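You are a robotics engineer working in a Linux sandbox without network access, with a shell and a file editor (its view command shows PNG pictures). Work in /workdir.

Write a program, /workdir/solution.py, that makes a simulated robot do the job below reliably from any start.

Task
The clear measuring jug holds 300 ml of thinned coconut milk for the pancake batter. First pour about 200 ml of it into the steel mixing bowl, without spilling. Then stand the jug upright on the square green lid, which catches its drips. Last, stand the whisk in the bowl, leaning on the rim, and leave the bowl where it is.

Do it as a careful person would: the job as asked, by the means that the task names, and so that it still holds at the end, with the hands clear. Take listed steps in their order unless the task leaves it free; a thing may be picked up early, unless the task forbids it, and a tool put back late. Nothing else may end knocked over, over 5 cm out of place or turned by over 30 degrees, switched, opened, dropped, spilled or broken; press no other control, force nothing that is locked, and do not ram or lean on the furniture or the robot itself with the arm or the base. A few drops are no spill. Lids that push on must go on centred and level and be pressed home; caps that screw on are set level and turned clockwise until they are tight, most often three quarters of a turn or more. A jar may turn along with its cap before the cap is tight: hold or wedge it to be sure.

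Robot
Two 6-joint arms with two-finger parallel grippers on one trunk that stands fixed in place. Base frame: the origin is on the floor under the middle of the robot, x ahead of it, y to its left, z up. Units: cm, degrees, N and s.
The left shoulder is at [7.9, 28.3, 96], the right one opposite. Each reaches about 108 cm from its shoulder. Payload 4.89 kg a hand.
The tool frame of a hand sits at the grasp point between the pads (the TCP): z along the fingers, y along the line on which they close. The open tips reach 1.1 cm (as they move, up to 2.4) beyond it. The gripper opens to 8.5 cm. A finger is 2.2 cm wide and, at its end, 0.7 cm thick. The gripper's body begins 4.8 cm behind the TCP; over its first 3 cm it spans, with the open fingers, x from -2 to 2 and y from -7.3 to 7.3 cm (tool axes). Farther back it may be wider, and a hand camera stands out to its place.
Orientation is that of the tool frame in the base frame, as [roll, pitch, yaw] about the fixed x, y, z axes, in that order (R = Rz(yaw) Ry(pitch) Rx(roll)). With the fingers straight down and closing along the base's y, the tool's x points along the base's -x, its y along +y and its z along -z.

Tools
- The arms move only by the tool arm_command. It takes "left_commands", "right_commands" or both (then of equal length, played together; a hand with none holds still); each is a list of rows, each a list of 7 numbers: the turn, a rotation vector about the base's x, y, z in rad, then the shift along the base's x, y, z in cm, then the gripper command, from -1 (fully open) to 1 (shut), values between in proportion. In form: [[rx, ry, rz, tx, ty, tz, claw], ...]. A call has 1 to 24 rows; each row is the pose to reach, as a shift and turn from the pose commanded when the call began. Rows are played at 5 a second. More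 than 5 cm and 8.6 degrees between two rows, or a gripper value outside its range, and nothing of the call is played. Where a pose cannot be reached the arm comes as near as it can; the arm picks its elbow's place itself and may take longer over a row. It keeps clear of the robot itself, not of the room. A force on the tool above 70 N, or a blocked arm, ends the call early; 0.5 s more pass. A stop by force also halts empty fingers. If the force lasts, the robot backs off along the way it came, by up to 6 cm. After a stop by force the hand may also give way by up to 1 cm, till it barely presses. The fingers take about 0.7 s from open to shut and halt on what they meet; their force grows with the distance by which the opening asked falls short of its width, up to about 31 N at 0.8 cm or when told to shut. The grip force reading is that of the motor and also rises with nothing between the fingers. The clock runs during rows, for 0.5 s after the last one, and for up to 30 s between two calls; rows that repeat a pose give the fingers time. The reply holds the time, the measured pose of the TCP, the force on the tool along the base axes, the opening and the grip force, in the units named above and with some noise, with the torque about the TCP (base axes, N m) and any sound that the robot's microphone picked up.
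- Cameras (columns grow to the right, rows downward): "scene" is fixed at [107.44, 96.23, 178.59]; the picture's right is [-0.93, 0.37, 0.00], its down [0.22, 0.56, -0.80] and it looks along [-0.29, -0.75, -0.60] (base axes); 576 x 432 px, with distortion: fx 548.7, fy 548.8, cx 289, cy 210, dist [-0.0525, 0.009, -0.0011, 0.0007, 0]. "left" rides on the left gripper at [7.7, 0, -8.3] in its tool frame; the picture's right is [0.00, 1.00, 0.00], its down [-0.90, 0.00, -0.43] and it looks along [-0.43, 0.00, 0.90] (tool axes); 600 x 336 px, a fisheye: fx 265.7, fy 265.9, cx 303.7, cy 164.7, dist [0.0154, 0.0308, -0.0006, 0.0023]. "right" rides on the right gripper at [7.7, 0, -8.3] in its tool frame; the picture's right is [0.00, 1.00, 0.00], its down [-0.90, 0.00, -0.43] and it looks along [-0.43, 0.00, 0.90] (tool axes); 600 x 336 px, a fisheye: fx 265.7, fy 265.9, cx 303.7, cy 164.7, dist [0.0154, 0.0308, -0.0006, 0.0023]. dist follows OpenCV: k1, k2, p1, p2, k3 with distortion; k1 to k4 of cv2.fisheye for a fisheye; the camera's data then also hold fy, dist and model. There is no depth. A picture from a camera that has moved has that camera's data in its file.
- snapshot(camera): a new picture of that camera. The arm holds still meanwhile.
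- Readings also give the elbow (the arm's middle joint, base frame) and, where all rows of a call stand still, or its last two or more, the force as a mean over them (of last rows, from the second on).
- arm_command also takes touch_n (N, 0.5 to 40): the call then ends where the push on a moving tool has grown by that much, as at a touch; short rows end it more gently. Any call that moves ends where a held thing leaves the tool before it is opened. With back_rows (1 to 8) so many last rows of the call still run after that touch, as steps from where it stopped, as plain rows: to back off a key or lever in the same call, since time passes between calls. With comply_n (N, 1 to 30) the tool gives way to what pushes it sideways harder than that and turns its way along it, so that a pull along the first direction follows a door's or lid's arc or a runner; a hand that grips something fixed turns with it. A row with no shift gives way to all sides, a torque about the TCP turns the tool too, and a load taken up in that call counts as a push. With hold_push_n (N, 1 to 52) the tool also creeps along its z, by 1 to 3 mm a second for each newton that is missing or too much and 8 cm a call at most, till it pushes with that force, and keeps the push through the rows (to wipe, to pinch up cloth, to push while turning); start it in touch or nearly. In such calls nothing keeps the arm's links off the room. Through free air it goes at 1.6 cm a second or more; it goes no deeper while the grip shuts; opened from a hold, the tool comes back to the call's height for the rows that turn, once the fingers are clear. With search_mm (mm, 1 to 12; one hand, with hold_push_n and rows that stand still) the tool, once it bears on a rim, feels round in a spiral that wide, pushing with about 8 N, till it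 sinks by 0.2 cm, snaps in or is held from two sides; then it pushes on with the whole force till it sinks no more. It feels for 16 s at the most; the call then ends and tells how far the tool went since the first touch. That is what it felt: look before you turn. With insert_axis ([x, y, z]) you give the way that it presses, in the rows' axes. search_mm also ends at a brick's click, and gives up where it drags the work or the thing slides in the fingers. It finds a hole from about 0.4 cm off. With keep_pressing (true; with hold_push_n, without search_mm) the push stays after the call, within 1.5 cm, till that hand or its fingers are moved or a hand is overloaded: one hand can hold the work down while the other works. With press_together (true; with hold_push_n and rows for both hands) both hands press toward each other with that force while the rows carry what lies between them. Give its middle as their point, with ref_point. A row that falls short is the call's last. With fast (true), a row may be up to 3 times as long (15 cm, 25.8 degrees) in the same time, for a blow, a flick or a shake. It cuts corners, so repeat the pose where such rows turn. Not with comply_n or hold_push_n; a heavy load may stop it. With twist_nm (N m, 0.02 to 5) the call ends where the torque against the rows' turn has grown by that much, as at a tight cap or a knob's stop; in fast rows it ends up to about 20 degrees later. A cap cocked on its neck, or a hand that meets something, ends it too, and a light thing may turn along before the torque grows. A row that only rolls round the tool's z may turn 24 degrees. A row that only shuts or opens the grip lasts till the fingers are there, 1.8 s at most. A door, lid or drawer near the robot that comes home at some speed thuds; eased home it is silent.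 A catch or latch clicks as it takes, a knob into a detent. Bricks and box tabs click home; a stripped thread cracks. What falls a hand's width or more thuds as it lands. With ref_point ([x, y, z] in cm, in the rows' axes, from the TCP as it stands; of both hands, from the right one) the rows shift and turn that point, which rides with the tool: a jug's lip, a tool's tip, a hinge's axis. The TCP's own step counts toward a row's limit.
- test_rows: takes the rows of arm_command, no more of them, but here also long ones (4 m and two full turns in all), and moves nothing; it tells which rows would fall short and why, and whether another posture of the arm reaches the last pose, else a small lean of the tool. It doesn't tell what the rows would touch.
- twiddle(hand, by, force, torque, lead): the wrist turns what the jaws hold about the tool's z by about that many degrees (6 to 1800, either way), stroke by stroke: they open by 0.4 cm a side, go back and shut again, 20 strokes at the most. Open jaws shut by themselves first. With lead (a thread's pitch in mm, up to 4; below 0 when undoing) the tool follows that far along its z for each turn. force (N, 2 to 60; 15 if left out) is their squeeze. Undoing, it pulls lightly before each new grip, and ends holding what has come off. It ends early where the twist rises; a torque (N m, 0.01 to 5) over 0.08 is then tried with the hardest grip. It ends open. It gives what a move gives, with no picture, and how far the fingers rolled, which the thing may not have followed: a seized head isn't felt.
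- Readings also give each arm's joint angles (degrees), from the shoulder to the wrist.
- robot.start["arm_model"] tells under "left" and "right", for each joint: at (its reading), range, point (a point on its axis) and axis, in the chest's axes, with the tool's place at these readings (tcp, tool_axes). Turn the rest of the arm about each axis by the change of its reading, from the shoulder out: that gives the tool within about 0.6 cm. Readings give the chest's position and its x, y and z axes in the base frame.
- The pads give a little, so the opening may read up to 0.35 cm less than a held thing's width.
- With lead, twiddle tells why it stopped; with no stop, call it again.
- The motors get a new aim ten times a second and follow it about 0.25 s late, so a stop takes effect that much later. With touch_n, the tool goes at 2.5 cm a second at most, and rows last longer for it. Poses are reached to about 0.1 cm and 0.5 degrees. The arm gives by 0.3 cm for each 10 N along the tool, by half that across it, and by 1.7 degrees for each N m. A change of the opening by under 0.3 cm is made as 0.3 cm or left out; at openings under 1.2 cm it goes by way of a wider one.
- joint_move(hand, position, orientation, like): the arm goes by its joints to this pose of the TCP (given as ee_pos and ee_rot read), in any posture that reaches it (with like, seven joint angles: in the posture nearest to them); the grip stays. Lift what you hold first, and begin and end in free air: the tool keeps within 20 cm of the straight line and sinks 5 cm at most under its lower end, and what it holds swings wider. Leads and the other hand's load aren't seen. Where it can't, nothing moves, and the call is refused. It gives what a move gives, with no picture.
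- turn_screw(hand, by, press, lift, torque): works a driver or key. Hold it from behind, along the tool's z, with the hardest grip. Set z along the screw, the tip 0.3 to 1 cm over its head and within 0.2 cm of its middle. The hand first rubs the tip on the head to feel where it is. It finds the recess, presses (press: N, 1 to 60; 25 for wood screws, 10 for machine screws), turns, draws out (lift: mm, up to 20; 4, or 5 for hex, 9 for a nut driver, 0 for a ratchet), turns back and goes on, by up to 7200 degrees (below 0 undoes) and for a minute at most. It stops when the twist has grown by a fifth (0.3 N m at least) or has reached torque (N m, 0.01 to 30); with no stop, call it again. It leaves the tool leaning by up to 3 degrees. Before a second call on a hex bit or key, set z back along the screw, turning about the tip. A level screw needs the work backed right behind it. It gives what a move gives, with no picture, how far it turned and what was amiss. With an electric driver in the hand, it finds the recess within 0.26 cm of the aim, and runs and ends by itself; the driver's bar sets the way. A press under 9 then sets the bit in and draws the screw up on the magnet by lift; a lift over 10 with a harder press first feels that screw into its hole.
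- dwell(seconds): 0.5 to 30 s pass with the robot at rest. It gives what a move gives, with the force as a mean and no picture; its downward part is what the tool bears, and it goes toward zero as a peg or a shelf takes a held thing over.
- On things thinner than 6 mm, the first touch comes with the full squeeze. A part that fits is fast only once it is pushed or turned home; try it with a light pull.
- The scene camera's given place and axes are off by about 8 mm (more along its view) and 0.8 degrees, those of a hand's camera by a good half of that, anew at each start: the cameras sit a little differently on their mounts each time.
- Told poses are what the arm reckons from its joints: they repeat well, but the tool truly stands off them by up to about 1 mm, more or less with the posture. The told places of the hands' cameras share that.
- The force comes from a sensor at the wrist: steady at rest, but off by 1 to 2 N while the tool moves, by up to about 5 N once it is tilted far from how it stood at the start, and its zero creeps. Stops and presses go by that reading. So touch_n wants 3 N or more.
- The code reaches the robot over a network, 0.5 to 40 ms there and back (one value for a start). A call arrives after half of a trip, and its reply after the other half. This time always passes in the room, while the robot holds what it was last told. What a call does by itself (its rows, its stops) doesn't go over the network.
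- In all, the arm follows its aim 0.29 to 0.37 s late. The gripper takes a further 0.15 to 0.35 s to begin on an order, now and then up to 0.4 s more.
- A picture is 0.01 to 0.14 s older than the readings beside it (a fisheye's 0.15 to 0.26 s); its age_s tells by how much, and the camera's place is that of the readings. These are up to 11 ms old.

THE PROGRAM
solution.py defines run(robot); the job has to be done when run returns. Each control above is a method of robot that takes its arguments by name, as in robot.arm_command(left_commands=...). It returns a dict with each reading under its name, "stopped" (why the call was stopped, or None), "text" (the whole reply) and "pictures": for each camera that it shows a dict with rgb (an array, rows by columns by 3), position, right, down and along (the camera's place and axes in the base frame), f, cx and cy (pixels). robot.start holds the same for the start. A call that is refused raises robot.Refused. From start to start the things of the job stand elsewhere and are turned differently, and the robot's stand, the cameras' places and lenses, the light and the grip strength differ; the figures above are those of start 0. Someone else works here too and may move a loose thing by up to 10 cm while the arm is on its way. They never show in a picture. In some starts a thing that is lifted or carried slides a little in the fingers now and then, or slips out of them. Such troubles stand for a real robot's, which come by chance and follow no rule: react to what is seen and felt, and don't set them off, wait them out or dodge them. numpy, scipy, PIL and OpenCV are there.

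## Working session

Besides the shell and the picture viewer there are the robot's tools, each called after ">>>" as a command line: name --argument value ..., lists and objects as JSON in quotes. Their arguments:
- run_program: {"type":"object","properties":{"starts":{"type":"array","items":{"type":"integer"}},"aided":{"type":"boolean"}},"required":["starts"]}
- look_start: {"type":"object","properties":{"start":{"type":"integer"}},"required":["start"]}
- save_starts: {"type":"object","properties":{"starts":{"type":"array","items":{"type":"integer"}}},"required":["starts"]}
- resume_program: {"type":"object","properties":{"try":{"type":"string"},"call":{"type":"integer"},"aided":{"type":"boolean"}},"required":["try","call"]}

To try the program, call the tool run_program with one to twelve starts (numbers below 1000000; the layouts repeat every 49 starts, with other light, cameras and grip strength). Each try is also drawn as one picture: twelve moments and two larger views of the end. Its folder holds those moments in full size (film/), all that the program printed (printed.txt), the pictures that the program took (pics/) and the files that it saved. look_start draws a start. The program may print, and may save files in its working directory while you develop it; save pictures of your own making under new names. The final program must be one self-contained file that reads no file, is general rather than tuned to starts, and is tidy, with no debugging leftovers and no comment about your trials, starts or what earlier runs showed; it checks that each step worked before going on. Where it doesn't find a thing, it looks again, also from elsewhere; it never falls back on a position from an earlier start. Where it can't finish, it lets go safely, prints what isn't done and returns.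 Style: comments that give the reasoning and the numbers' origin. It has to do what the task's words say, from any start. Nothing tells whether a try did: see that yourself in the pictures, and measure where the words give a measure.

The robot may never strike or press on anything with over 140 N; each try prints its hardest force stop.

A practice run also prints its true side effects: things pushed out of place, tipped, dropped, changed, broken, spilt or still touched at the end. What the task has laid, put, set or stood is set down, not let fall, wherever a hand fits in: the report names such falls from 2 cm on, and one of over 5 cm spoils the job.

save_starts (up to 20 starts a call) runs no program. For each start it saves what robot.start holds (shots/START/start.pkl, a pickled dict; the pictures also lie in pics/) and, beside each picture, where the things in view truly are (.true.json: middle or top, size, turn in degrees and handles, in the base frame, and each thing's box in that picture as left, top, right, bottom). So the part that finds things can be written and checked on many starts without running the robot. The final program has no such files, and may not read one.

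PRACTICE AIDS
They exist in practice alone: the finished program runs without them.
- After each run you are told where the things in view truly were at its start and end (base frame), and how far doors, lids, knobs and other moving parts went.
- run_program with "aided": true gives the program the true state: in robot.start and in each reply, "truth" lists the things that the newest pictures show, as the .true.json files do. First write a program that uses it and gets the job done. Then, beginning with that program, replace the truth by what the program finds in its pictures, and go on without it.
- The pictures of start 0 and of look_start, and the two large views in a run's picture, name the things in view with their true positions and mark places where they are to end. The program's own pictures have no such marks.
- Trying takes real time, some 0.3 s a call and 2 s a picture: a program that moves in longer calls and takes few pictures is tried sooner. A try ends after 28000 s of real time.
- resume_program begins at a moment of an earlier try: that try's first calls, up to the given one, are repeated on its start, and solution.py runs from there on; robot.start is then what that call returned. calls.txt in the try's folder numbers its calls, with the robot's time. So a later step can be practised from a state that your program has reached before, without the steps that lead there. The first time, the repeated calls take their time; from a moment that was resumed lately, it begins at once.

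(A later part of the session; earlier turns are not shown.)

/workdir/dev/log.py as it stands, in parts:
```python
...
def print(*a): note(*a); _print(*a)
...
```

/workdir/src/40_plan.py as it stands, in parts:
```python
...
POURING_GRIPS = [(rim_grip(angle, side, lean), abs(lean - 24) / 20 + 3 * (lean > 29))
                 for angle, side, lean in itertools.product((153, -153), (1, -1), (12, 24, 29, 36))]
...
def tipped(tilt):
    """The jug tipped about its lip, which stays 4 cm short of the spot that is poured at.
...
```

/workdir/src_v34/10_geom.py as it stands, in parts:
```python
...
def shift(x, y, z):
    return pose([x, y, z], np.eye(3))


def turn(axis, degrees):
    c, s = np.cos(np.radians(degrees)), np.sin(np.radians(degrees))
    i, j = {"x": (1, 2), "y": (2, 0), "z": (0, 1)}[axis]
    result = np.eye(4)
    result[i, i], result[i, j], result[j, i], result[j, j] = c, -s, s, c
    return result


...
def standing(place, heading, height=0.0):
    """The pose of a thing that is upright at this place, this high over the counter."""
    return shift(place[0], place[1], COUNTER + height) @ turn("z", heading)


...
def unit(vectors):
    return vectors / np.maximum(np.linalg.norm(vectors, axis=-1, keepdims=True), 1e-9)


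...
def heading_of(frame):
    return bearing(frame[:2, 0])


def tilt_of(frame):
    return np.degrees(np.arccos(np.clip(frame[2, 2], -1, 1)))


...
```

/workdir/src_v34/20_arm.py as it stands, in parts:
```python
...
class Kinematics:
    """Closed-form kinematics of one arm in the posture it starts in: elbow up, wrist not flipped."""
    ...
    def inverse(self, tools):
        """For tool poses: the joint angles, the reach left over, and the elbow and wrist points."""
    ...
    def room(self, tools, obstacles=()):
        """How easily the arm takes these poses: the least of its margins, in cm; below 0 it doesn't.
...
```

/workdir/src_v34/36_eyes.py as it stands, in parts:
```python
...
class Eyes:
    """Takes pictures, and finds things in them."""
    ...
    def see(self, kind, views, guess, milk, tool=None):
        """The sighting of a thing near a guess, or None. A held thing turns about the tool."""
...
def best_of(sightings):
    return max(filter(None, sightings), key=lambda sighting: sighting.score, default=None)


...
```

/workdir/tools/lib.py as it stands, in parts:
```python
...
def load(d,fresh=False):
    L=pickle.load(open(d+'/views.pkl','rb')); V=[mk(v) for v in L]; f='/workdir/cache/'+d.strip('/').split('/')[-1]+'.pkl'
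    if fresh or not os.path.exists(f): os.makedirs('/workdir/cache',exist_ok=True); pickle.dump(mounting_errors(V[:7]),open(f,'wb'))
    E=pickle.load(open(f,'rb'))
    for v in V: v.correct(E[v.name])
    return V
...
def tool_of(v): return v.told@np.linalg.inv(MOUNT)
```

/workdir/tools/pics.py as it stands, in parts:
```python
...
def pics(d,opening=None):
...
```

View /workdir/runs/037_start811302/film.png

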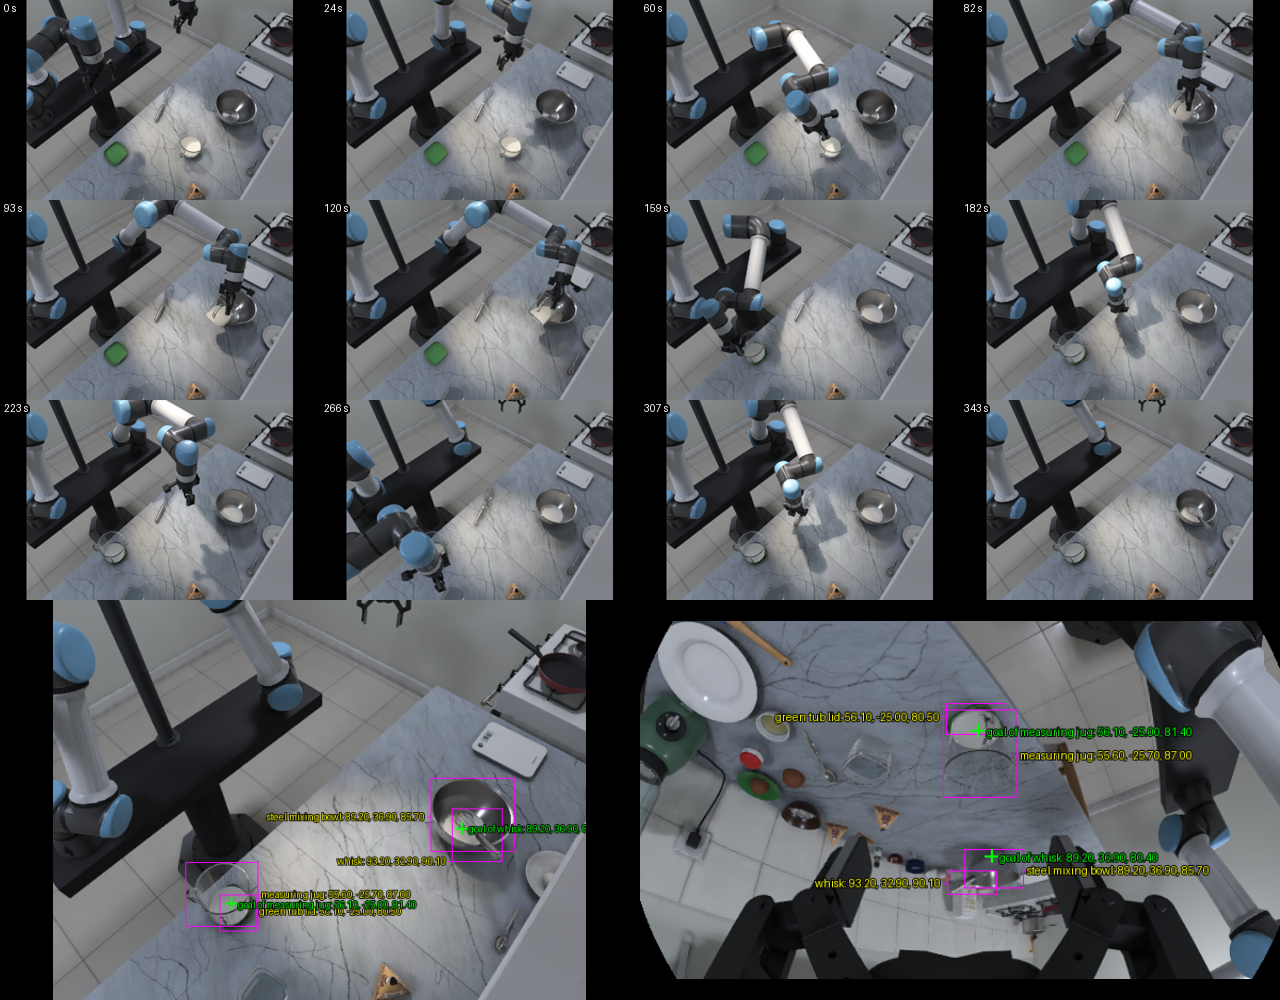

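View /workdir/runs/037_start205217/film.png

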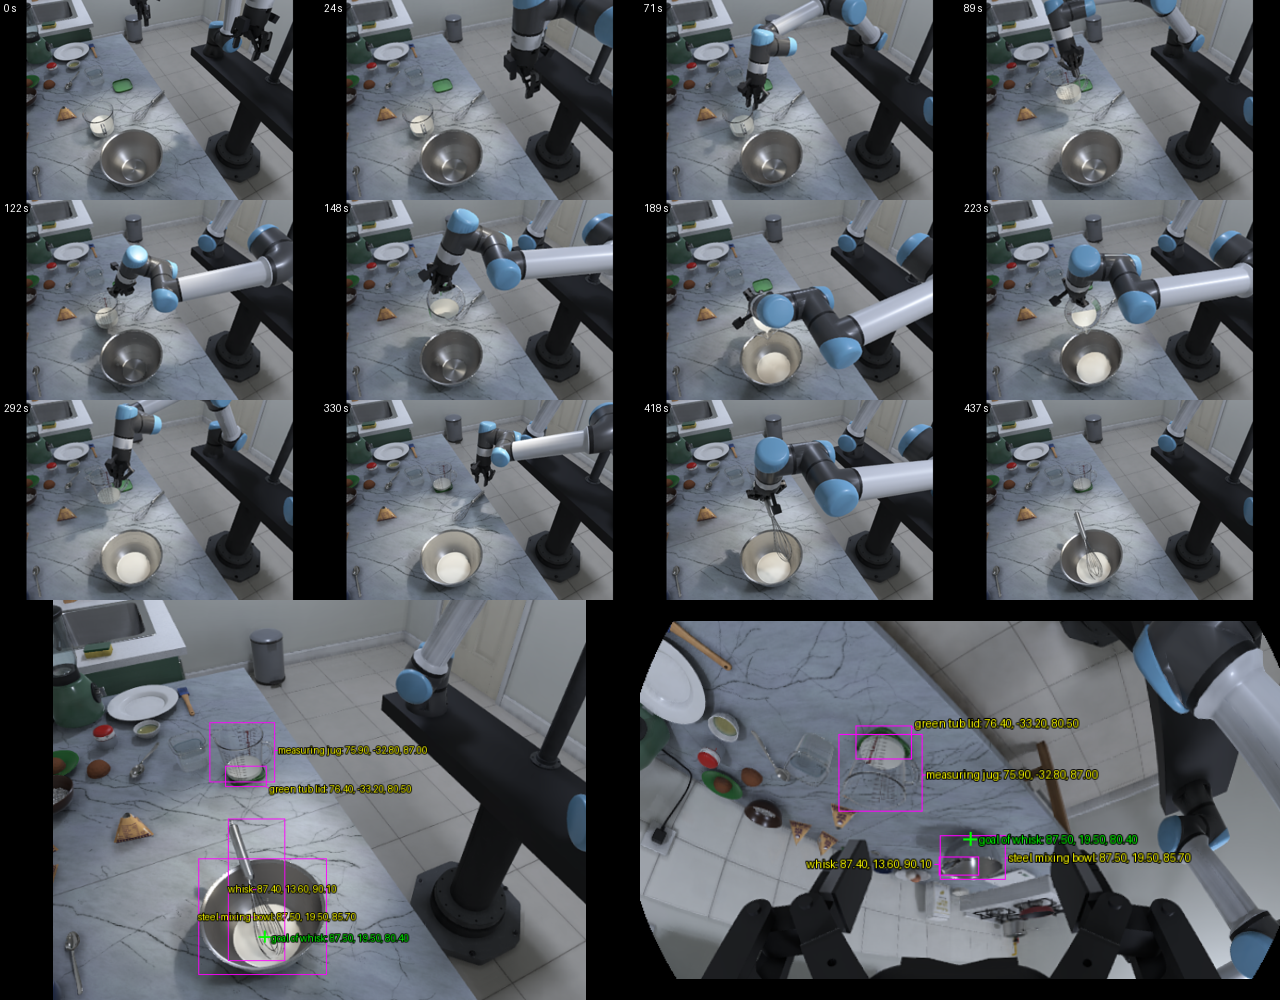

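```bash
cd /workdir && python - <<'E'
import os,random
used={int(d.split('start')[1].split('_')[0]) for d in os.listdir('runs') if 'start' in d and d.split('start')[1].split('_')[0].isdigit()}|{int(d) for d in os.listdir('shots') if d.isdigit()}
random.seed(3838)
for group in ([5,36,46,47,12,43,9,29,32,38,8,21],[1,7,11,18,20,22,23,26,27,33,35,42],[3,13,24,30,31,40,41,10,16,17,0,45]):
    out=[]
    for l in group:
        while True:
            n=49*random.randrange(100,20400)+l
            if n not in used and n<10**6: break
        out.append(n)
    print(out)
E
```

```text
[300424, 146497, 970638, 689624, 192876, 513465, 452720, 10270, 149090, 606854, 77624, 247471]
[99618, 257649, 259270, 700130, 841840, 897359, 427058, 393986, 561224, 976064, 592200, 576429]
[356919, 25738, 313134, 489638, 882178, 693978, 196482, 66209, 340321, 197046, 734853, 339566]
```

>>> run_program --starts '[300424,146497,970638,689624,192876,513465,452720,10270,149090,606854,77624,247471]'

```text
start 300424: the program ran to its end; ended at 427 s after 265 calls; force stops 0; side effects: none; picture: runs/038_start300424/film.png
truly, at the start (base frame, cm): measuring jug middle [94.1, -5.6, 86.3], turned 90.0 degrees; steel mixing bowl middle [87.5, 19.5, 85.7], turned -82.0 degrees; green tub lid middle [76.4, -33.2, 80.5], turned 88.0 degrees; whisk middle [68.2, -10.2, 82.7], turned 33.0 degrees; mixing bowl top [87.5, 19.5, 80.4], turned -82.0 degrees
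truly, at the end (base frame, cm): measuring jug middle [76.0, -32.8, 87.0], turned 142.0 degrees; steel mixing bowl middle [87.5, 19.5, 85.7], turned -82.0 degrees; green tub lid middle [76.4, -33.2, 80.5], turned 89.0 degrees; whisk middle [87.4, 14.2, 90.4], turned 89.0 degrees; mixing bowl top [87.5, 19.5, 80.4], turned -82.0 degrees
truly, parts that move: kitchen scale tare button slides from 0 (shut) to 2 (open) mm: -0 at the start, -0 to -0 on the way, -0 at the end
Done, with 197 ml poured.

start 146497: the program ran to its end; ended at 341 s after 207 calls; force stops 0; side effects: none; picture: runs/038_start146497/film.png
truly, at the start (base frame, cm): measuring jug middle [92.8, -25.1, 86.3], turned -128.0 degrees; steel mixing bowl middle [89.1, 14.4, 85.7], turned -85.0 degrees; green tub lid middle [67.4, -41.1, 80.5], turned -96.0 degrees; whisk middle [64.3, -7.0, 82.7], turned 97.0 degrees; mixing bowl top [89.1, 14.4, 80.4], turned -85.0 degrees
truly, at the end (base frame, cm): measuring jug middle [66.9, -41.5, 87.0], turned -151.0 degrees; steel mixing bowl middle [89.1, 14.4, 85.7], turned -85.0 degrees; green tub lid middle [67.4, -41.1, 80.5], turned -96.0 degrees; whisk middle [91.7, 9.6, 90.2], turned 117.0 degrees; mixing bowl top [89.1, 14.4, 80.4], turned -85.0 degrees
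truly, parts that move: kitchen scale tare button slides from 0 (shut) to 2 (open) mm: -0 at the start, -0 to -0 on the way, -0 at the end; kitchen timer dial turns from 0 (shut) to 355 (open) degrees: 0 at the start, 0 to 0 on the way, 0 at the end
Done, with 201 ml poured.

start 970638: the program ran to its end; ended at 265 s after 169 calls; force stops 0; side effects: none; picture: runs/038_start970638/film.png
truly, at the start (base frame, cm): measuring jug middle [81.5, -15.2, 86.3], turned -85.0 degrees; steel mixing bowl middle [81.6, 21.3, 85.7], turned -80.0 degrees; green tub lid middle [65.2, -47.9, 80.5], turned -89.0 degrees; whisk middle [55.7, 0.2, 82.7], turned 53.0 degrees; mixing bowl top [81.6, 21.3, 80.4], turned -80.0 degrees
truly, at the end (base frame, cm): measuring jug middle [65.8, -47.4, 87.0], turned 28.0 degrees; steel mixing bowl middle [81.6, 21.3, 85.7], turned -80.0 degrees; green tub lid middle [65.2, -47.9, 80.5], turned -89.0 degrees; whisk middle [81.8, 15.6, 90.2], turned 89.0 degrees; mixing bowl top [81.6, 21.3, 80.4], turned -80.0 degrees
truly, parts that move: kitchen scale tare button slides from 0 (shut) to 2 (open) mm: -0 at the start, -0 to -0 on the way, -0 at the end; kitchen timer dial turns from 0 (shut) to 355 (open) degrees: 0 at the start, 0 to 0 on the way, 0 at the end
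Done, with 200 ml poured.

start 689624: the program ran to its end; ended at 309 s after 198 calls; force stops 0; side effects: none; picture: runs/038_start689624/film.png
truly, at the start (base frame, cm): measuring jug middle [85.7, -11.3, 86.3], turned -106.0 degrees; steel mixing bowl middle [90.9, 32.3, 85.7], turned 138.0 degrees; green tub lid middle [63.9, -43.8, 80.5], turned -134.0 degrees; whisk middle [66.1, 14.5, 82.7], turned -77.0 degrees; mixing bowl top [90.9, 32.3, 80.4], turned 138.0 degrees
truly, at the end (base frame, cm): measuring jug middle [63.4, -44.2, 87.0], turned -150.0 degrees; steel mixing bowl middle [90.6, 31.7, 85.7], turned 137.0 degrees; green tub lid middle [63.9, -43.8, 80.5], turned -134.0 degrees; whisk middle [93.6, 36.6, 90.0], turned -122.0 degrees; mixing bowl top [90.6, 31.7, 80.4], turned 137.0 degrees
truly, parts that move: kitchen scale tare button slides from 0 (shut) to 2 (open) mm: -0 at the start, -0 to -0 on the way, -0 at the end
Done, with 199 ml poured.

start 192876: the program ran to its end; ended at 529 s after 325 calls; force stops 0; side effects: none; picture: runs/038_start192876/film.png
truly, at the start (base frame, cm): measuring jug middle [88.4, -9.4, 86.3], turned 78.0 degrees; steel mixing bowl middle [84.2, 41.0, 85.7], turned 65.0 degrees; green tub lid middle [70.1, -41.3, 80.5], turned -118.0 degrees; whisk middle [59.3, 12.3, 82.7], turned -98.0 degrees; mixing bowl top [84.2, 41.0, 80.4], turned 65.0 degrees
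truly, at the end (base frame, cm): measuring jug middle [69.6, -41.6, 86.9], turned -163.0 degrees; steel mixing bowl middle [84.2, 41.0, 85.7], turned 65.0 degrees; green tub lid middle [70.1, -41.3, 80.5], turned -118.0 degrees; whisk middle [84.5, 46.7, 90.1], turned -92.0 degrees; mixing bowl top [84.2, 41.0, 80.4], turned 65.0 degrees
truly, parts that move: kitchen timer dial turns from 0 (shut) to 355 (open) degrees: 0 at the start, 0 to 0 on the way, 0 at the end; kitchen scale tare button slides from 0 (shut) to 2 (open) mm: -0 at the start, -0 to -0 on the way, -0 at the end
Trouble: the jug is sliding out of the fingers.
Done, with 198 ml poured.

start 513465: the program ran to its end; ended at 372 s after 219 calls; force stops 0; side effects: none; picture: runs/038_start513465/film.png
truly, at the start (base frame, cm): measuring jug middle [103.4, 1.3, 86.3], turned -168.0 degrees; steel mixing bowl middle [104.1, 32.8, 85.7], turned -94.0 degrees; green tub lid middle [73.7, -31.3, 80.5], turned -101.0 degrees; whisk middle [63.9, 26.5, 82.7], turned 83.0 degrees; mixing bowl top [104.1, 32.8, 80.4], turned -94.0 degrees
truly, at the end (base frame, cm): measuring jug middle [74.0, -30.9, 87.0], turned 58.0 degrees; steel mixing bowl middle [104.1, 32.8, 85.7], turned -94.0 degrees; green tub lid middle [73.7, -31.4, 80.5], turned -101.0 degrees; whisk middle [98.2, 32.7, 90.0], turned -1.0 degrees; mixing bowl top [104.1, 32.8, 80.4], turned -94.0 degrees
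truly, parts that move: kitchen scale tare button slides from 0 (shut) to 2 (open) mm: -0 at the start, -0 to -0 on the way, -0 at the end
Trouble: the left arm stopped: out of reach.
Done, with 192 ml poured.

start 452720: the program ran to its end; ended at 213 s after 138 calls; force stops 0; side effects: none; picture: runs/038_start452720/film.png
truly, at the start (base frame, cm): measuring jug middle [83.8, 3.1, 86.3], turned -87.0 degrees; steel mixing bowl middle [89.2, 36.9, 85.7], turned -123.0 degrees; green tub lid middle [56.1, -25.0, 80.5], turned -91.0 degrees; whisk middle [54.1, 16.1, 82.7], turned 108.0 degrees; mixing bowl top [89.2, 36.9, 80.4], turned -123.0 degrees
truly, at the end (base frame, cm): measuring jug middle [55.9, -25.3, 87.0], turned -135.0 degrees; steel mixing bowl middle [89.2, 36.9, 85.7], turned -123.0 degrees; green tub lid middle [56.2, -25.0, 80.5], turned -91.0 degrees; whisk middle [93.2, 32.9, 90.1], turned 136.0 degrees; mixing bowl top [89.2, 36.9, 80.4], turned -123.0 degrees
Done, with 203 ml poured.

start 10270: the program ran to its end; ended at 210 s after 138 calls; force stops 0; side effects: none; picture: runs/038_start10270/film.png
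truly, at the start (base frame, cm): measuring jug middle [88.2, -9.1, 86.3], turned 69.0 degrees; steel mixing bowl middle [89.9, 41.1, 85.7], turned 98.0 degrees; green tub lid middle [64.9, -20.4, 80.5], turned -41.0 degrees; whisk middle [66.5, 20.6, 82.7], turned 102.0 degrees; mixing bowl top [89.9, 41.1, 80.4], turned 98.0 degrees
truly, at the end (base frame, cm): measuring jug middle [65.6, -19.9, 87.0], turned 42.0 degrees; steel mixing bowl middle [89.9, 41.1, 85.7], turned 98.0 degrees; green tub lid middle [65.0, -20.4, 80.5], turned -41.0 degrees; whisk middle [92.5, 35.8, 90.0], turned 119.0 degrees; mixing bowl top [89.9, 41.1, 80.4], turned 98.0 degrees
Done, with 210 ml poured.

start 149090: the program ran to its end; ended at 134 s after 80 calls; force stops 0; side effects: jug is still touched; picture: runs/038_start149090/film.png
truly, at the start (base frame, cm): measuring jug middle [89.1, -16.8, 86.3], turned 108.0 degrees; steel mixing bowl middle [94.5, 39.4, 85.7], turned -141.0 degrees; green tub lid middle [67.7, -26.3, 80.5], turned -145.0 degrees; whisk middle [57.6, 3.5, 82.7], turned 72.0 degrees; mixing bowl top [94.5, 39.4, 80.4], turned -141.0 degrees
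truly, at the end (base frame, cm): measuring jug middle [84.0, 53.2, 103.9], turned 113.0 degrees; steel mixing bowl middle [94.5, 39.4, 85.7], turned -141.0 degrees; green tub lid middle [67.7, -26.3, 80.5], turned -145.0 degrees; whisk middle [57.6, 3.5, 82.7], turned 72.0 degrees; mixing bowl top [94.5, 39.4, 80.4], turned -141.0 degrees; kitchen scale middle [90.0, 66.5, 80.9], turned -87.0 degrees
truly, parts that move: kitchen scale tare button slides from 0 (shut) to 2 (open) mm: -0 at the start, -0 to -0 on the way, -0 at the end
Trouble: the left arm stopped: out of reach.
Trouble: the left arm cannot take the jug there.
Trouble: the left arm cannot take the jug there.
Trouble: the left arm cannot take the jug there.
Trouble: the left arm cannot take the jug there.
Trouble: the left arm cannot take the jug there.
Trouble: the left arm cannot take the jug there.
Trouble: the left arm cannot take the jug there.
Trouble: the left arm cannot take the jug there.
Trouble: the left arm cannot take the jug there.
Trouble: the left arm cannot take the jug there.
Trouble: the left arm cannot take the jug there.
Trouble: the left arm cannot take the jug there.
Trouble: the left arm cannot take the jug there.
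Trouble: the left arm cannot take the jug there.
Not done: pouring 200 ml into the bowl; standing the jug on the lid; standing the whisk in the bowl.

start 606854: the program ran to its end; ended at 279 s after 174 calls; force stops 0; side effects: none; picture: runs/038_start606854/film.png
truly, at the start (base frame, cm): measuring jug middle [91.3, -4.8, 86.3], turned -6.0 degrees; steel mixing bowl middle [96.6, 20.3, 85.7], turned -24.0 degrees; green tub lid middle [63.2, -38.1, 80.5], turned -7.0 degrees; whisk middle [74.7, -6.1, 82.7], turned 91.0 degrees; mixing bowl top [96.6, 20.3, 80.4], turned -24.0 degrees
truly, at the end (base frame, cm): measuring jug middle [63.7, -37.7, 87.0], turned 55.0 degrees; steel mixing bowl middle [96.6, 20.3, 85.7], turned -24.0 degrees; green tub lid middle [63.3, -38.2, 80.5], turned -7.0 degrees; whisk middle [101.6, 17.5, 90.1], turned 149.0 degrees; mixing bowl top [96.6, 20.3, 80.4], turned -24.0 degrees
Done, with 204 ml poured.

start 77624: the program ran to its end; ended at 378 s after 223 calls; force stops 0; side effects: none; picture: runs/038_start77624/film.png
truly, at the start (base frame, cm): measuring jug middle [86.3, -13.8, 86.3], turned 100.0 degrees; steel mixing bowl middle [95.7, 42.4, 85.7], turned -157.0 degrees; green tub lid middle [63.9, -37.7, 80.5], turned 83.0 degrees; whisk middle [65.3, -6.7, 82.7], turned -57.0 degrees; mixing bowl top [95.7, 42.4, 80.4], turned -157.0 degrees
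truly, at the end (base frame, cm): measuring jug middle [64.4, -37.2, 87.0], turned 43.0 degrees; steel mixing bowl middle [95.6, 42.4, 85.7], turned -158.0 degrees; green tub lid middle [63.9, -37.7, 80.5], turned 83.0 degrees; whisk middle [101.4, 42.2, 90.0], turned -180.0 degrees; mixing bowl top [95.6, 42.4, 80.4], turned -158.0 degrees
truly, parts that move: kitchen scale tare button slides from 0 (shut) to 2 (open) mm: -0 at the start, -0 to -0 on the way, -0 at the end
Trouble: the left arm stopped: stopped in row 4 (left hand): the held thing left the tool; the commanded pose is now the measured one.
Trouble: the left arm stopped: stopped in row 4 (left hand): the held thing left the tool; the commanded pose is now the measured one.
Done, with 199 ml poured.

start 247471: the program ran to its end; ended at 297 s after 168 calls; force stops 0; side effects: none; picture: runs/038_start247471/film.png
truly, at the start (base frame, cm): measuring jug middle [84.1, -20.5, 86.3], turned 59.0 degrees; steel mixing bowl middle [97.0, 20.7, 85.7], turned -152.0 degrees; green tub lid middle [64.0, -40.5, 80.5], turned -142.0 degrees; whisk middle [56.7, 4.7, 82.7], turned -104.0 degrees; mixing bowl top [97.0, 20.7, 80.4], turned -152.0 degrees
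truly, at the end (base frame, cm): measuring jug middle [64.6, -40.2, 87.0], turned 43.0 degrees; steel mixing bowl middle [97.0, 20.7, 85.7], turned -152.0 degrees; green tub lid middle [64.1, -40.6, 80.5], turned -142.0 degrees; whisk middle [93.0, 23.2, 90.5], turned -32.0 degrees; mixing bowl top [97.0, 20.7, 80.4], turned -152.0 degrees
truly, parts that move: kitchen scale tare button slides from 0 (shut) to 2 (open) mm: -0 at the start, -0 to -0 on the way, -0 at the end
Trouble: the left arm stopped: stopped in row 3 (left hand): the held thing left the tool; the commanded pose is now the measured one.
Done, with 203 ml poured.
```

View /workdir/runs/038_start149090/film.png

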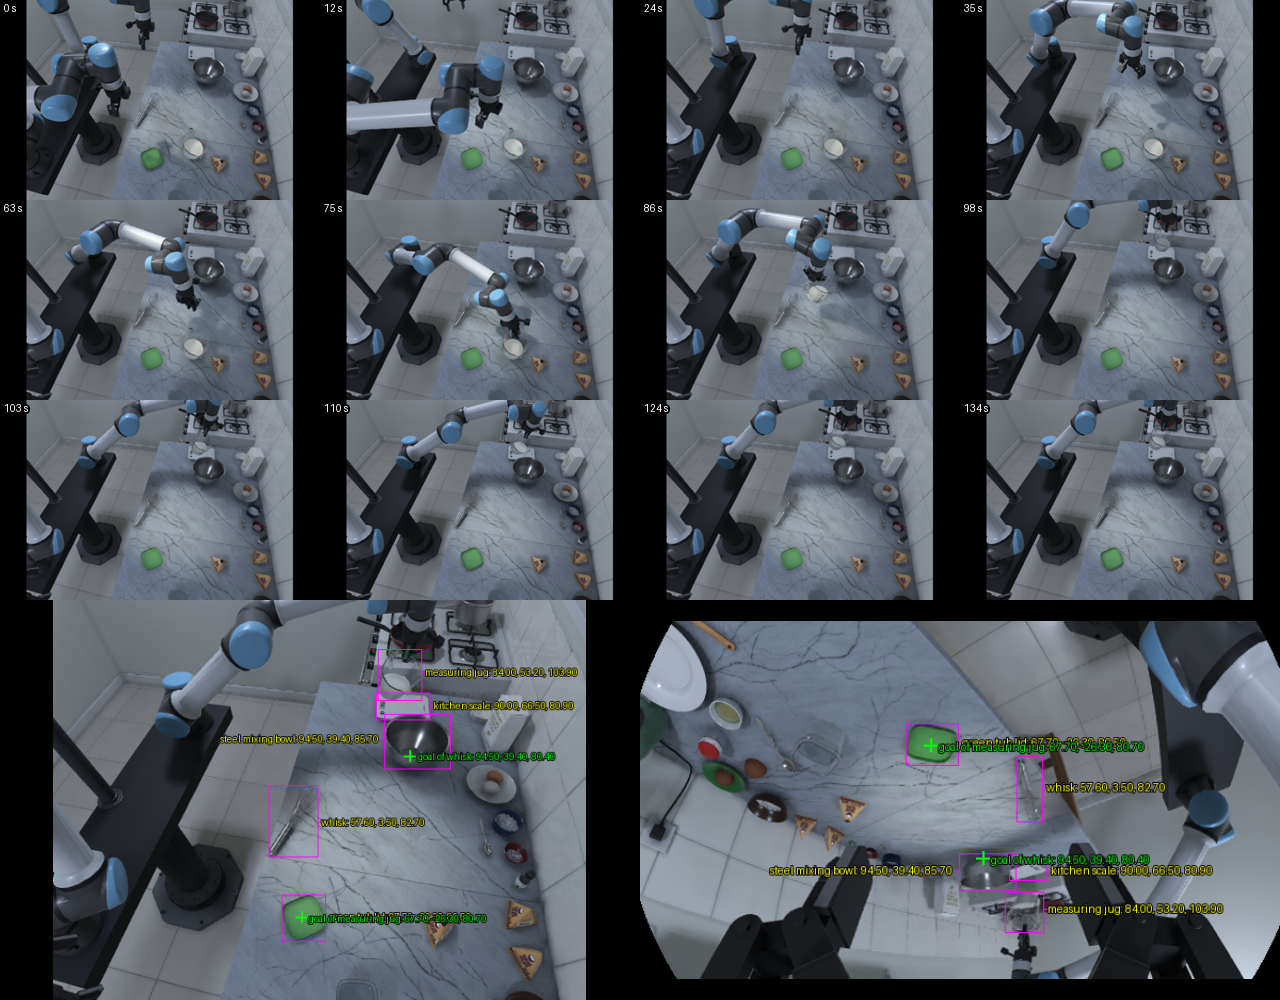

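```bash
cd /workdir && md5sum solution.py && ls runs/038_start149090 && tail -32 runs/038_start149090/calls.txt | cut -c1-220 && ls runs/038_start149090/pics | tail -12 && cat tools/pics.py dev/log.py
```

```text
d55a31a15f7fede2218c6169a748f76e  solution.py
calls.txt
film
film.png
pics
printed.txt
solution.py
49 97.6 s snapshot
50 99.3 s arm_command
51 100.3 s dwell
52 101.3 s dwell
53 101.3 s snapshot
54 103.4 s arm_command
55 105.2 s arm_command
56 106.2 s dwell
57 107.2 s dwell
58 107.2 s snapshot
59 109.7 s dwell
60 109.7 s snapshot
61 109.7 s snapshot
62 109.8 s snapshot
63 112.6 s arm_command
64 115.1 s arm_command
65 117.4 s arm_command
66 119.5 s arm_command
67 120.5 s dwell
68 121.5 s dwell
69 122.5 s dwell
70 123.5 s dwell
71 124.6 s dwell
72 125.6 s dwell
73 126.6 s dwell
74 127.7 s dwell
75 128.7 s dwell
76 129.7 s dwell
77 130.7 s dwell
78 131.8 s dwell
79 132.8 s dwell
80 133.8 s dwell
061_scene.json
061_scene.png
065_left.json
065_left.png
071_left.json
071_left.png
074_left.json
074_left.png
075_right.json
075_right.png
076_scene.json
076_scene.png
__name__='x'
exec(open('/workdir/tools/resee.py').read())
exec(open('/workdir/src/40_plan.py').read())
import json
def pics(d,opening=None):
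    P={}
    for f in sorted(glob.glob(d+'/pics/*.png')):
        n,c=os.path.basename(f)[:-4].split('_')
        if n=='000': continue
        p=json.load(open(f[:-4]+'.json')); p['rgb']=cv2.imread(f)[...,::-1].copy(); p.setdefault('model','pinhole')
        P[int(n)]=View(c,p,None if c=='scene' else 8.5)
    V=list(P.values()); E=mounting_errors(V[:7])
    for v in V: v.correct(E[v.name])
    return P


# ---- development logging (not part of the final program)
import pickle, inspect, time
NAMES={'jug':'measuring jug','bowl':'steel mixing bowl','lid':'green tub lid','whisk':'whisk'}
np.set_printoptions(precision=2,suppress=True,linewidth=200)
LOG=[]; KNOWN={}; SEES=[]; LINES=[]
_print=print
def note(*a): LINES.append(' '.join(map(str,a)))
def print(*a): note(*a); _print(*a)
class Spy:
    def __init__(s,robot): s.r=robot; s.start=robot.start; s.Refused=robot.Refused; s.last=robot.start; s.n=0
    def __getattr__(s,k):
        def call(**kw):
            s.last=r=getattr(s.r,k)(**kw); s.n+=1
            if r['stopped']: note('   stop',s.n,r['stopped'][:70],r['left_wrist_force'],r['right_wrist_force'])
            if k=='snapshot' and 'truth' in r:
                t=r['truth']; t=t['things'] if isinstance(t,dict) else t
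                for x in t:
                    if x['name'] in KNOWN and x['name'] in (NAMES['bowl'],NAMES['lid']) and np.linalg.norm(np.subtract(x['centre'],KNOWN[x['name']]['centre']))>.4: print('   MOVED',x['name'],KNOWN[x['name']]['centre'],x['centre'])
                    KNOWN[x['name']]=x
            return r
        return call
_view=Eyes.view
def view(s,camera,opening=None):
    v=_view(s,camera,opening); v.i=len(LOG)
    LOG.append(dict(camera=camera,pic=v.picture,opening=opening,truth=dict(KNOWN),tag='',call=s.robot.n,stack=[f.function for f in inspect.stack(0)[1:7]])); return v
Eyes.view=view
def off(name,P):
    if NAMES[name] not in KNOWN: return f'{P[:3,3]} h{heading_of(P):.0f} t{tilt_of(P):.1f}'
    t=KNOWN[NAMES[name]]; c=apply(P,{'jug':[-.63,0,6.25],'whisk':[0,0,2.7],'bowl':[0,0,5.7],'lid':[0,0,.55]}[name]); a=wrap(heading_of(P)-t['yaw']-181*(name=='jug'))
    a=0 if name=='bowl' else (a+45)%90-45 if name=='lid' else a
    return f"err {c-t['centre']} h{a:+.0f} tilt {tilt_of(P):.1f}/{t['tilt']}"
_see=Eyes.see; _fit=fit
def fit(*a):
    global LASTFIT; LASTFIT=_fit(*a); return LASTFIT
def see(s,kind,views,guess,milk,tool=None):
    r=_see(s,kind,views,guess,milk,tool); f=LASTFIT; n=kind.split()[-1]
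    SEES.append(dict(kind=kind,views=[v.i for v in views],guess=guess,milk=milk,tool=tool,fit=tuple(f),call=s.robot.n))
    if tool is None: note(f"  {s.robot.n} see {kind} v{views[0].i}+{len(views)} {f.score:.2f}{'' if r else ' NO'} {off(n,f.place)}"+(f' {milk_volume(f.place,f.level):.0f}ml' if n=='jug' else ''))
    return r
Eyes.see=see
_grip=Job.see_grip
def see_grip(s,kind,milk,doubt=0):
    k=len(SEES); before=s.carried; r=_grip(s,kind,milk,doubt); volumes=[milk]
    f=max((Sighting(*x['fit']) for x in SEES[k:]),key=lambda f:f.score)
    note(f"  {s.eyes.robot.n} {kind} v{SEES[-1]['views'][0]} {f.score:.2f} {off('jug',f.place)} was {tilt_of(before):.1f} slid {s.hold.grip[2,3]-s.first_grip[2,3]:.1f} w{s.hold.arm.reading('gripper_width')} {milk_volume(f.place,f.level):.0f}ml exp {np.median(volumes):.0f} F {s.hold.arm.reading('wrist_force')}")
    return r
Job.see_grip=see_grip
_tip=Job.tip
def tip(s,spot,tilt,degrees=4.):
    if degrees<1: note(f'  pour at {tilt:.1f}')
    return _tip(s,spot,tilt,degrees)
Job.tip=tip
_init=Job.__init__
def init(s,robot):
    global JOB; JOB=s; _init(s,robot)
Job.__init__=init
_run=run
def run(robot):
    spy=Spy(robot); t0=time.process_time()
    try: _run(spy)
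    finally:
        print('time',spy.last.get('time'),'cpu',round(time.process_time()-t0),'calls',spy.n); pickle.dump(LOG,open('views.pkl','wb')); pickle.dump(SEES,open('sees.pkl','wb')); open('log.txt','w').write('\n'.join(LINES)+'\n')
```

```bash
cd /workdir && ls runs/038_start149090/pics | grep png | tr '\n' ' ' && cat tools/resee.py | head -30 && sed -n 28,52p runs/038_start149090/calls.txt && cat src/36_eyes.py
```

```text
000_left.png 000_right.png 000_scene.png 005_right.png 008_right.png 013_right.png 020_left.png 023_left.png 028_left.png 029_scene.png 037_left.png 038_right.png 039_scene.png 048_left.png 059_left.png 060_right.png 061_scene.png 065_left.png 071_left.png 074_left.png 075_right.png 076_scene.png exec(open('/workdir/tools/lib.py').read())
def parts(name,views,f):
    out=[]
    for k in range(len(SHAPES[name](f.place,views[0].camera[:3,3],f.level))):
        m=np.concatenate([line_profiles(v,SHAPES[name](f.place,v.camera[:3,3],f.level)[k],np.linspace(-.9,.9,61))[0][:,30] for v in views])
        out.append(m.mean() if len(m) else np.nan)
    return np.array(out)
def terr(v,name,P):
    if NAMES[name] not in v.log['truth']: return np.nan,np.nan
    t=v.log['truth'][NAMES[name]]; c=apply(P,{'jug':[-.63,0,6.25],'whisk':[0,0,2.7],'bowl':[0,0,5.7],'lid':[0,0,.55]}[name]); a=wrap(heading_of(P)-t['yaw']-181*(name=='jug'))
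    return np.linalg.norm(c-t['centre']),(0 if name=='bowl' else (a+45)%90-45 if name=='lid' else a)
if __name__=='__main__':
  R=[]
  for d in sys.argv[2:]:
    if not os.path.exists(d+'/sees.pkl'): continue
    V=views=None; import gc; gc.collect(); V=load(d); S=pickle.load(open(d+'/sees.pkl','rb')); E=Eyes(None)
    for s in S:
        if s['tool'] is not None: continue
        views=[V[i] for i in s['views']]; n=s['kind'].split()[-1]
        f=fit(n,views,s['guess'],milk_level(s['guess'],s['milk']),SEEING[s['kind']][0])
        [v.slopes.cache_clear() for v in V[:views[0].log and s["views"][0]]]; R.append((d,s['kind'],s['views'],f.score,*terr(views[-1],n,f.place),s['milk'],parts(n,views,f),f.place))
  pickle.dump(R,open(sys.argv[1],'wb'))
28 66.2 s arm_command
29 67.2 s dwell
30 67.3 s snapshot
31 67.3 s snapshot
32 67.3 s snapshot
33 70.3 s arm_command
34 74.6 s arm_command
35 76.4 s arm_command
36 77.8 s arm_command
37 78.9 s dwell
38 79.9 s dwell
39 79.9 s snapshot
40 82.3 s arm_command
41 85.8 s arm_command
42 89.0 s arm_command
43 92.5 s arm_command
44 95.7 s arm_command
45 96.5 s arm_command
46 97.5 s dwell
47 97.6 s snapshot
48 97.6 s snapshot
49 97.6 s snapshot
50 99.3 s arm_command
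51 100.3 s dwell
52 101.3 s dwell


# For each way of meeting a thing: how far off a guess may be (x, y, z, the turns about them, the milk's level),
# and the least score that counts as seen. That lies midway between the thing's score and the bare marble's,
# and lower where the jug hides the lid or the whisk's wires stand against the steel bowl.
SEEING = {
    "bowl": ([0.8, 0.8, 0, 0, 0, 0, 0], 0.33),
    "lid": ([0.6, 0.6, 0, 0, 0, 6, 0], 0.55),
    "jug": ([0.6, 0.6, 0, 0, 0, 2, 0.3], 0.3),
    "whisk": ([0.8, 0.6, 0, 0, 0, 4, 0], 0.33),
    "half-hidden lid": ([0.6, 0.6, 0, 0, 0, 6, 0], 0.33),
    "stacked lid": ([0.3, 0.3, 0, 0, 0, 3, 0], 0.12),
    "stacked jug": ([0.5, 0.5, 0.3, 2, 2, 2, 0.2], 0.3),
    "leaning whisk": ([0.5, 1.2, 0.4, 0, 3, 6, 0], 0.22),
    "held jug": ([0.4, 0.15, 0.6, 2, 3, 1.5, 0.1], 0.3),  # in the tool's axes: between the pads there is no play
    "tipped jug": ([0.4, 0.15, 0.6, 2, 3, 1.5, 0.3], 0.3),
}


class Eyes:
    """Takes pictures, and finds things in them."""

    def __init__(self, robot):
        self.robot = robot
        self.errors = {}

    def view(self, camera, opening=None):
        view = View(camera, self.robot.snapshot(camera=camera)["pictures"][camera], opening)
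        view.correct(self.errors.get(camera, np.eye(4)))
        return view

    def calibrate(self, views):
        self.errors = mounting_errors(views)
        for view in views:
            view.correct(self.errors[view.name])

    def see(self, kind, views, guess, milk, tool=None):
        """The sighting of a thing near a guess, or None. A held thing turns about the tool."""
        spread, least = SEEING[kind]
        pivot = np.eye(4) if tool is None else np.linalg.inv(guess) @ tool
        sighting = fit(kind.split()[-1], views, guess, milk_level(guess, milk), spread, pivot)
        if sighting.score < least or kind == "whisk" and runs_on(views, sighting):
            return None
        return sighting

    def guesses(self, name, views, milk, near=None):
        """Where a thing may be: anywhere, or as far from its last place as someone might have moved it."""
        extent = WORKTOP if near is None else near[:2, 3:] + [-13, 13]
        return candidates(name, views, milk_level(np.eye(4), milk), extent)


def best_of(sightings):
    return max(filter(None, sightings), key=lambda sighting: sighting.score, default=None)


def unless_beaten(expected, rival):
    """The sighting where a thing was expected, unless another is better by more than two fits differ by chance."""
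    return rival if rival and (not expected or rival.score > expected.score + 0.06) else expected
```

```bash
cd /workdir && cat > tools/t149.py <<'E'
exec(open('/workdir/tools/pics.py').read())
exec(open('/workdir/src/20_arm.py').read())
np.set_printoptions(precision=2,suppress=True,linewidth=200)
d='runs/038_start149090'; P=pics(d); E=Eyes(None)
st=pickle.load(open('shots/32/start.pkl','rb')); K=Kinematics(st['arm_model']['left'],st['chest position'])
def parts_of(tool):
    j,reach,pts=K.inverse(tool); return f'room {K.room(tool):.1f} reach {reach:.1f} joints {j}'
v=P[48]; v.opening=.5; tool=tool_of(v)
g0=[g for g,_ in POURING_GRIPS if tilt_of(tool@np.linalg.inv(g))<2][0]; print('lean',np.degrees(np.arcsin(g0[2,0])),g0[:3,3])
for n,kind in ((48,'held jug'),(65,'held jug'),(71,'tipped jug')):
    v=P[n]; v.opening=.5; tool=tool_of(v)
    f=best_of(E.see(kind,[v],tool@turn('y',s)@np.linalg.inv(g0)@shift(0,0,-z),300,tool) for s in (0,-9,9,-18,18) for z in (0,1.5))
    grip=np.linalg.inv(f.place)@tool; D=np.linalg.inv(tool)@f.place@g0; r=Rotation.from_matrix(D[:3,:3]).as_rotvec(degrees=True)
    print(n,f'{f.score:.2f} slid {grip[2,3]-g0[2,3]:.1f} rot {r} tilt {tilt_of(f.place):.1f} head {heading_of(f.place):.0f}',f.place[:3,3],parts_of(tool))
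    if n==65: g65=grip
    if n==71: g71=grip; jug=f.place
bowl=standing([94.5,39.4],0)
for name,g in (('planned',g0),('65',g65),('71',g71)):
  for nearer in (0,3):
    inward=unit(K.base[:2]-bowl[:2,3]); spot=standing(bowl[:2,3]+inward*nearer,round(heading_of(jug)/5)*5)
    print(name,nearer,[round(float(K.room(spot@tipped(t)@g)),1) for t in (30,36,42,48,54,60,66,74)],[round(float(K.inverse(spot@tipped(t)@g)[1]),1) for t in (30,42,48,54,60,66,74)])
print(parts_of(tool_of(P[74])))
E
python tools/t149.py
```

```text
lean 28.826163667553562 [-5.43  2.77 10.56]
48 0.60 slid 0.8 rot [ 3.24  6.54 -2.88] tilt 6.4 head -66 [ 90.75 -17.18  83.03] room 1.4 reach 2.0 joints [  25.57   67.17   25.55  122.08   93.81 -161.42]
65 0.53 slid 1.8 rot [ 1.07 16.41 -2.39] tilt 24.2 head -71 [87.81 55.16 96.69] room 1.4 reach 5.6 joints [-15.49  42.22  42.67  99.98 101.68 149.47]
71 0.64 slid 1.4 rot [ 1.69 18.4  -1.81] tilt 39.0 head -73 [85.1  56.59 93.9 ] room 0.4 reach 1.0 joints [-10.21  57.73  18.39  76.32 117.8  157.01]
planned 0 [6.8, 6.2, 5.6, 4.9, 4.3, 3.8, 3.2, 2.2] [7.4, 6.9, 6.6, 6.2, 5.6, 5.0, 4.1]
planned 3 [6.8, 6.2, 5.6, 5.0, 4.4, 3.8, 3.3, 2.2] [10.2, 9.7, 9.5, 9.0, 8.5, 7.9, 7.0]
65 0 [-1.7, -1.7, -1.7, -1.7, -2.0, -2.7, -3.4, -4.8] [-0.1, -0.6, -0.9, -1.4, -2.1, -2.8, -4.2]
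65 3 [2.0, 1.8, 1.6, 1.3, 0.8, 0.2, -0.8, -1.9] [2.6, 2.2, 1.9, 1.4, 0.8, 0.0, -1.3]
71 0 [-1.7, -1.7, -1.9, -2.2, -2.8, -3.4, -4.2, -5.6] [-0.8, -1.3, -1.6, -2.2, -2.8, -3.6, -5.0]
71 3 [1.3, 1.1, 0.9, 0.6, 0.1, -0.8, -1.7, -2.8] [1.9, 1.5, 1.2, 0.7, 0.0, -0.8, -2.2]
room 0.4 reach 1.0 joints [-10.21  57.73  18.39  76.32 117.8  157.01]
```

```bash
cd /workdir && python - <<'E'
import cv2,numpy as np
d='runs/038_start149090/pics/'
im=[cv2.imread(d+n+'.png') for n in ('048_left','065_left','071_left','074_left')]
cv2.imwrite('v/t149.png',np.vstack([np.hstack(im[:2]),np.hstack(im[2:])]))
E
```

```text
(no output)
```

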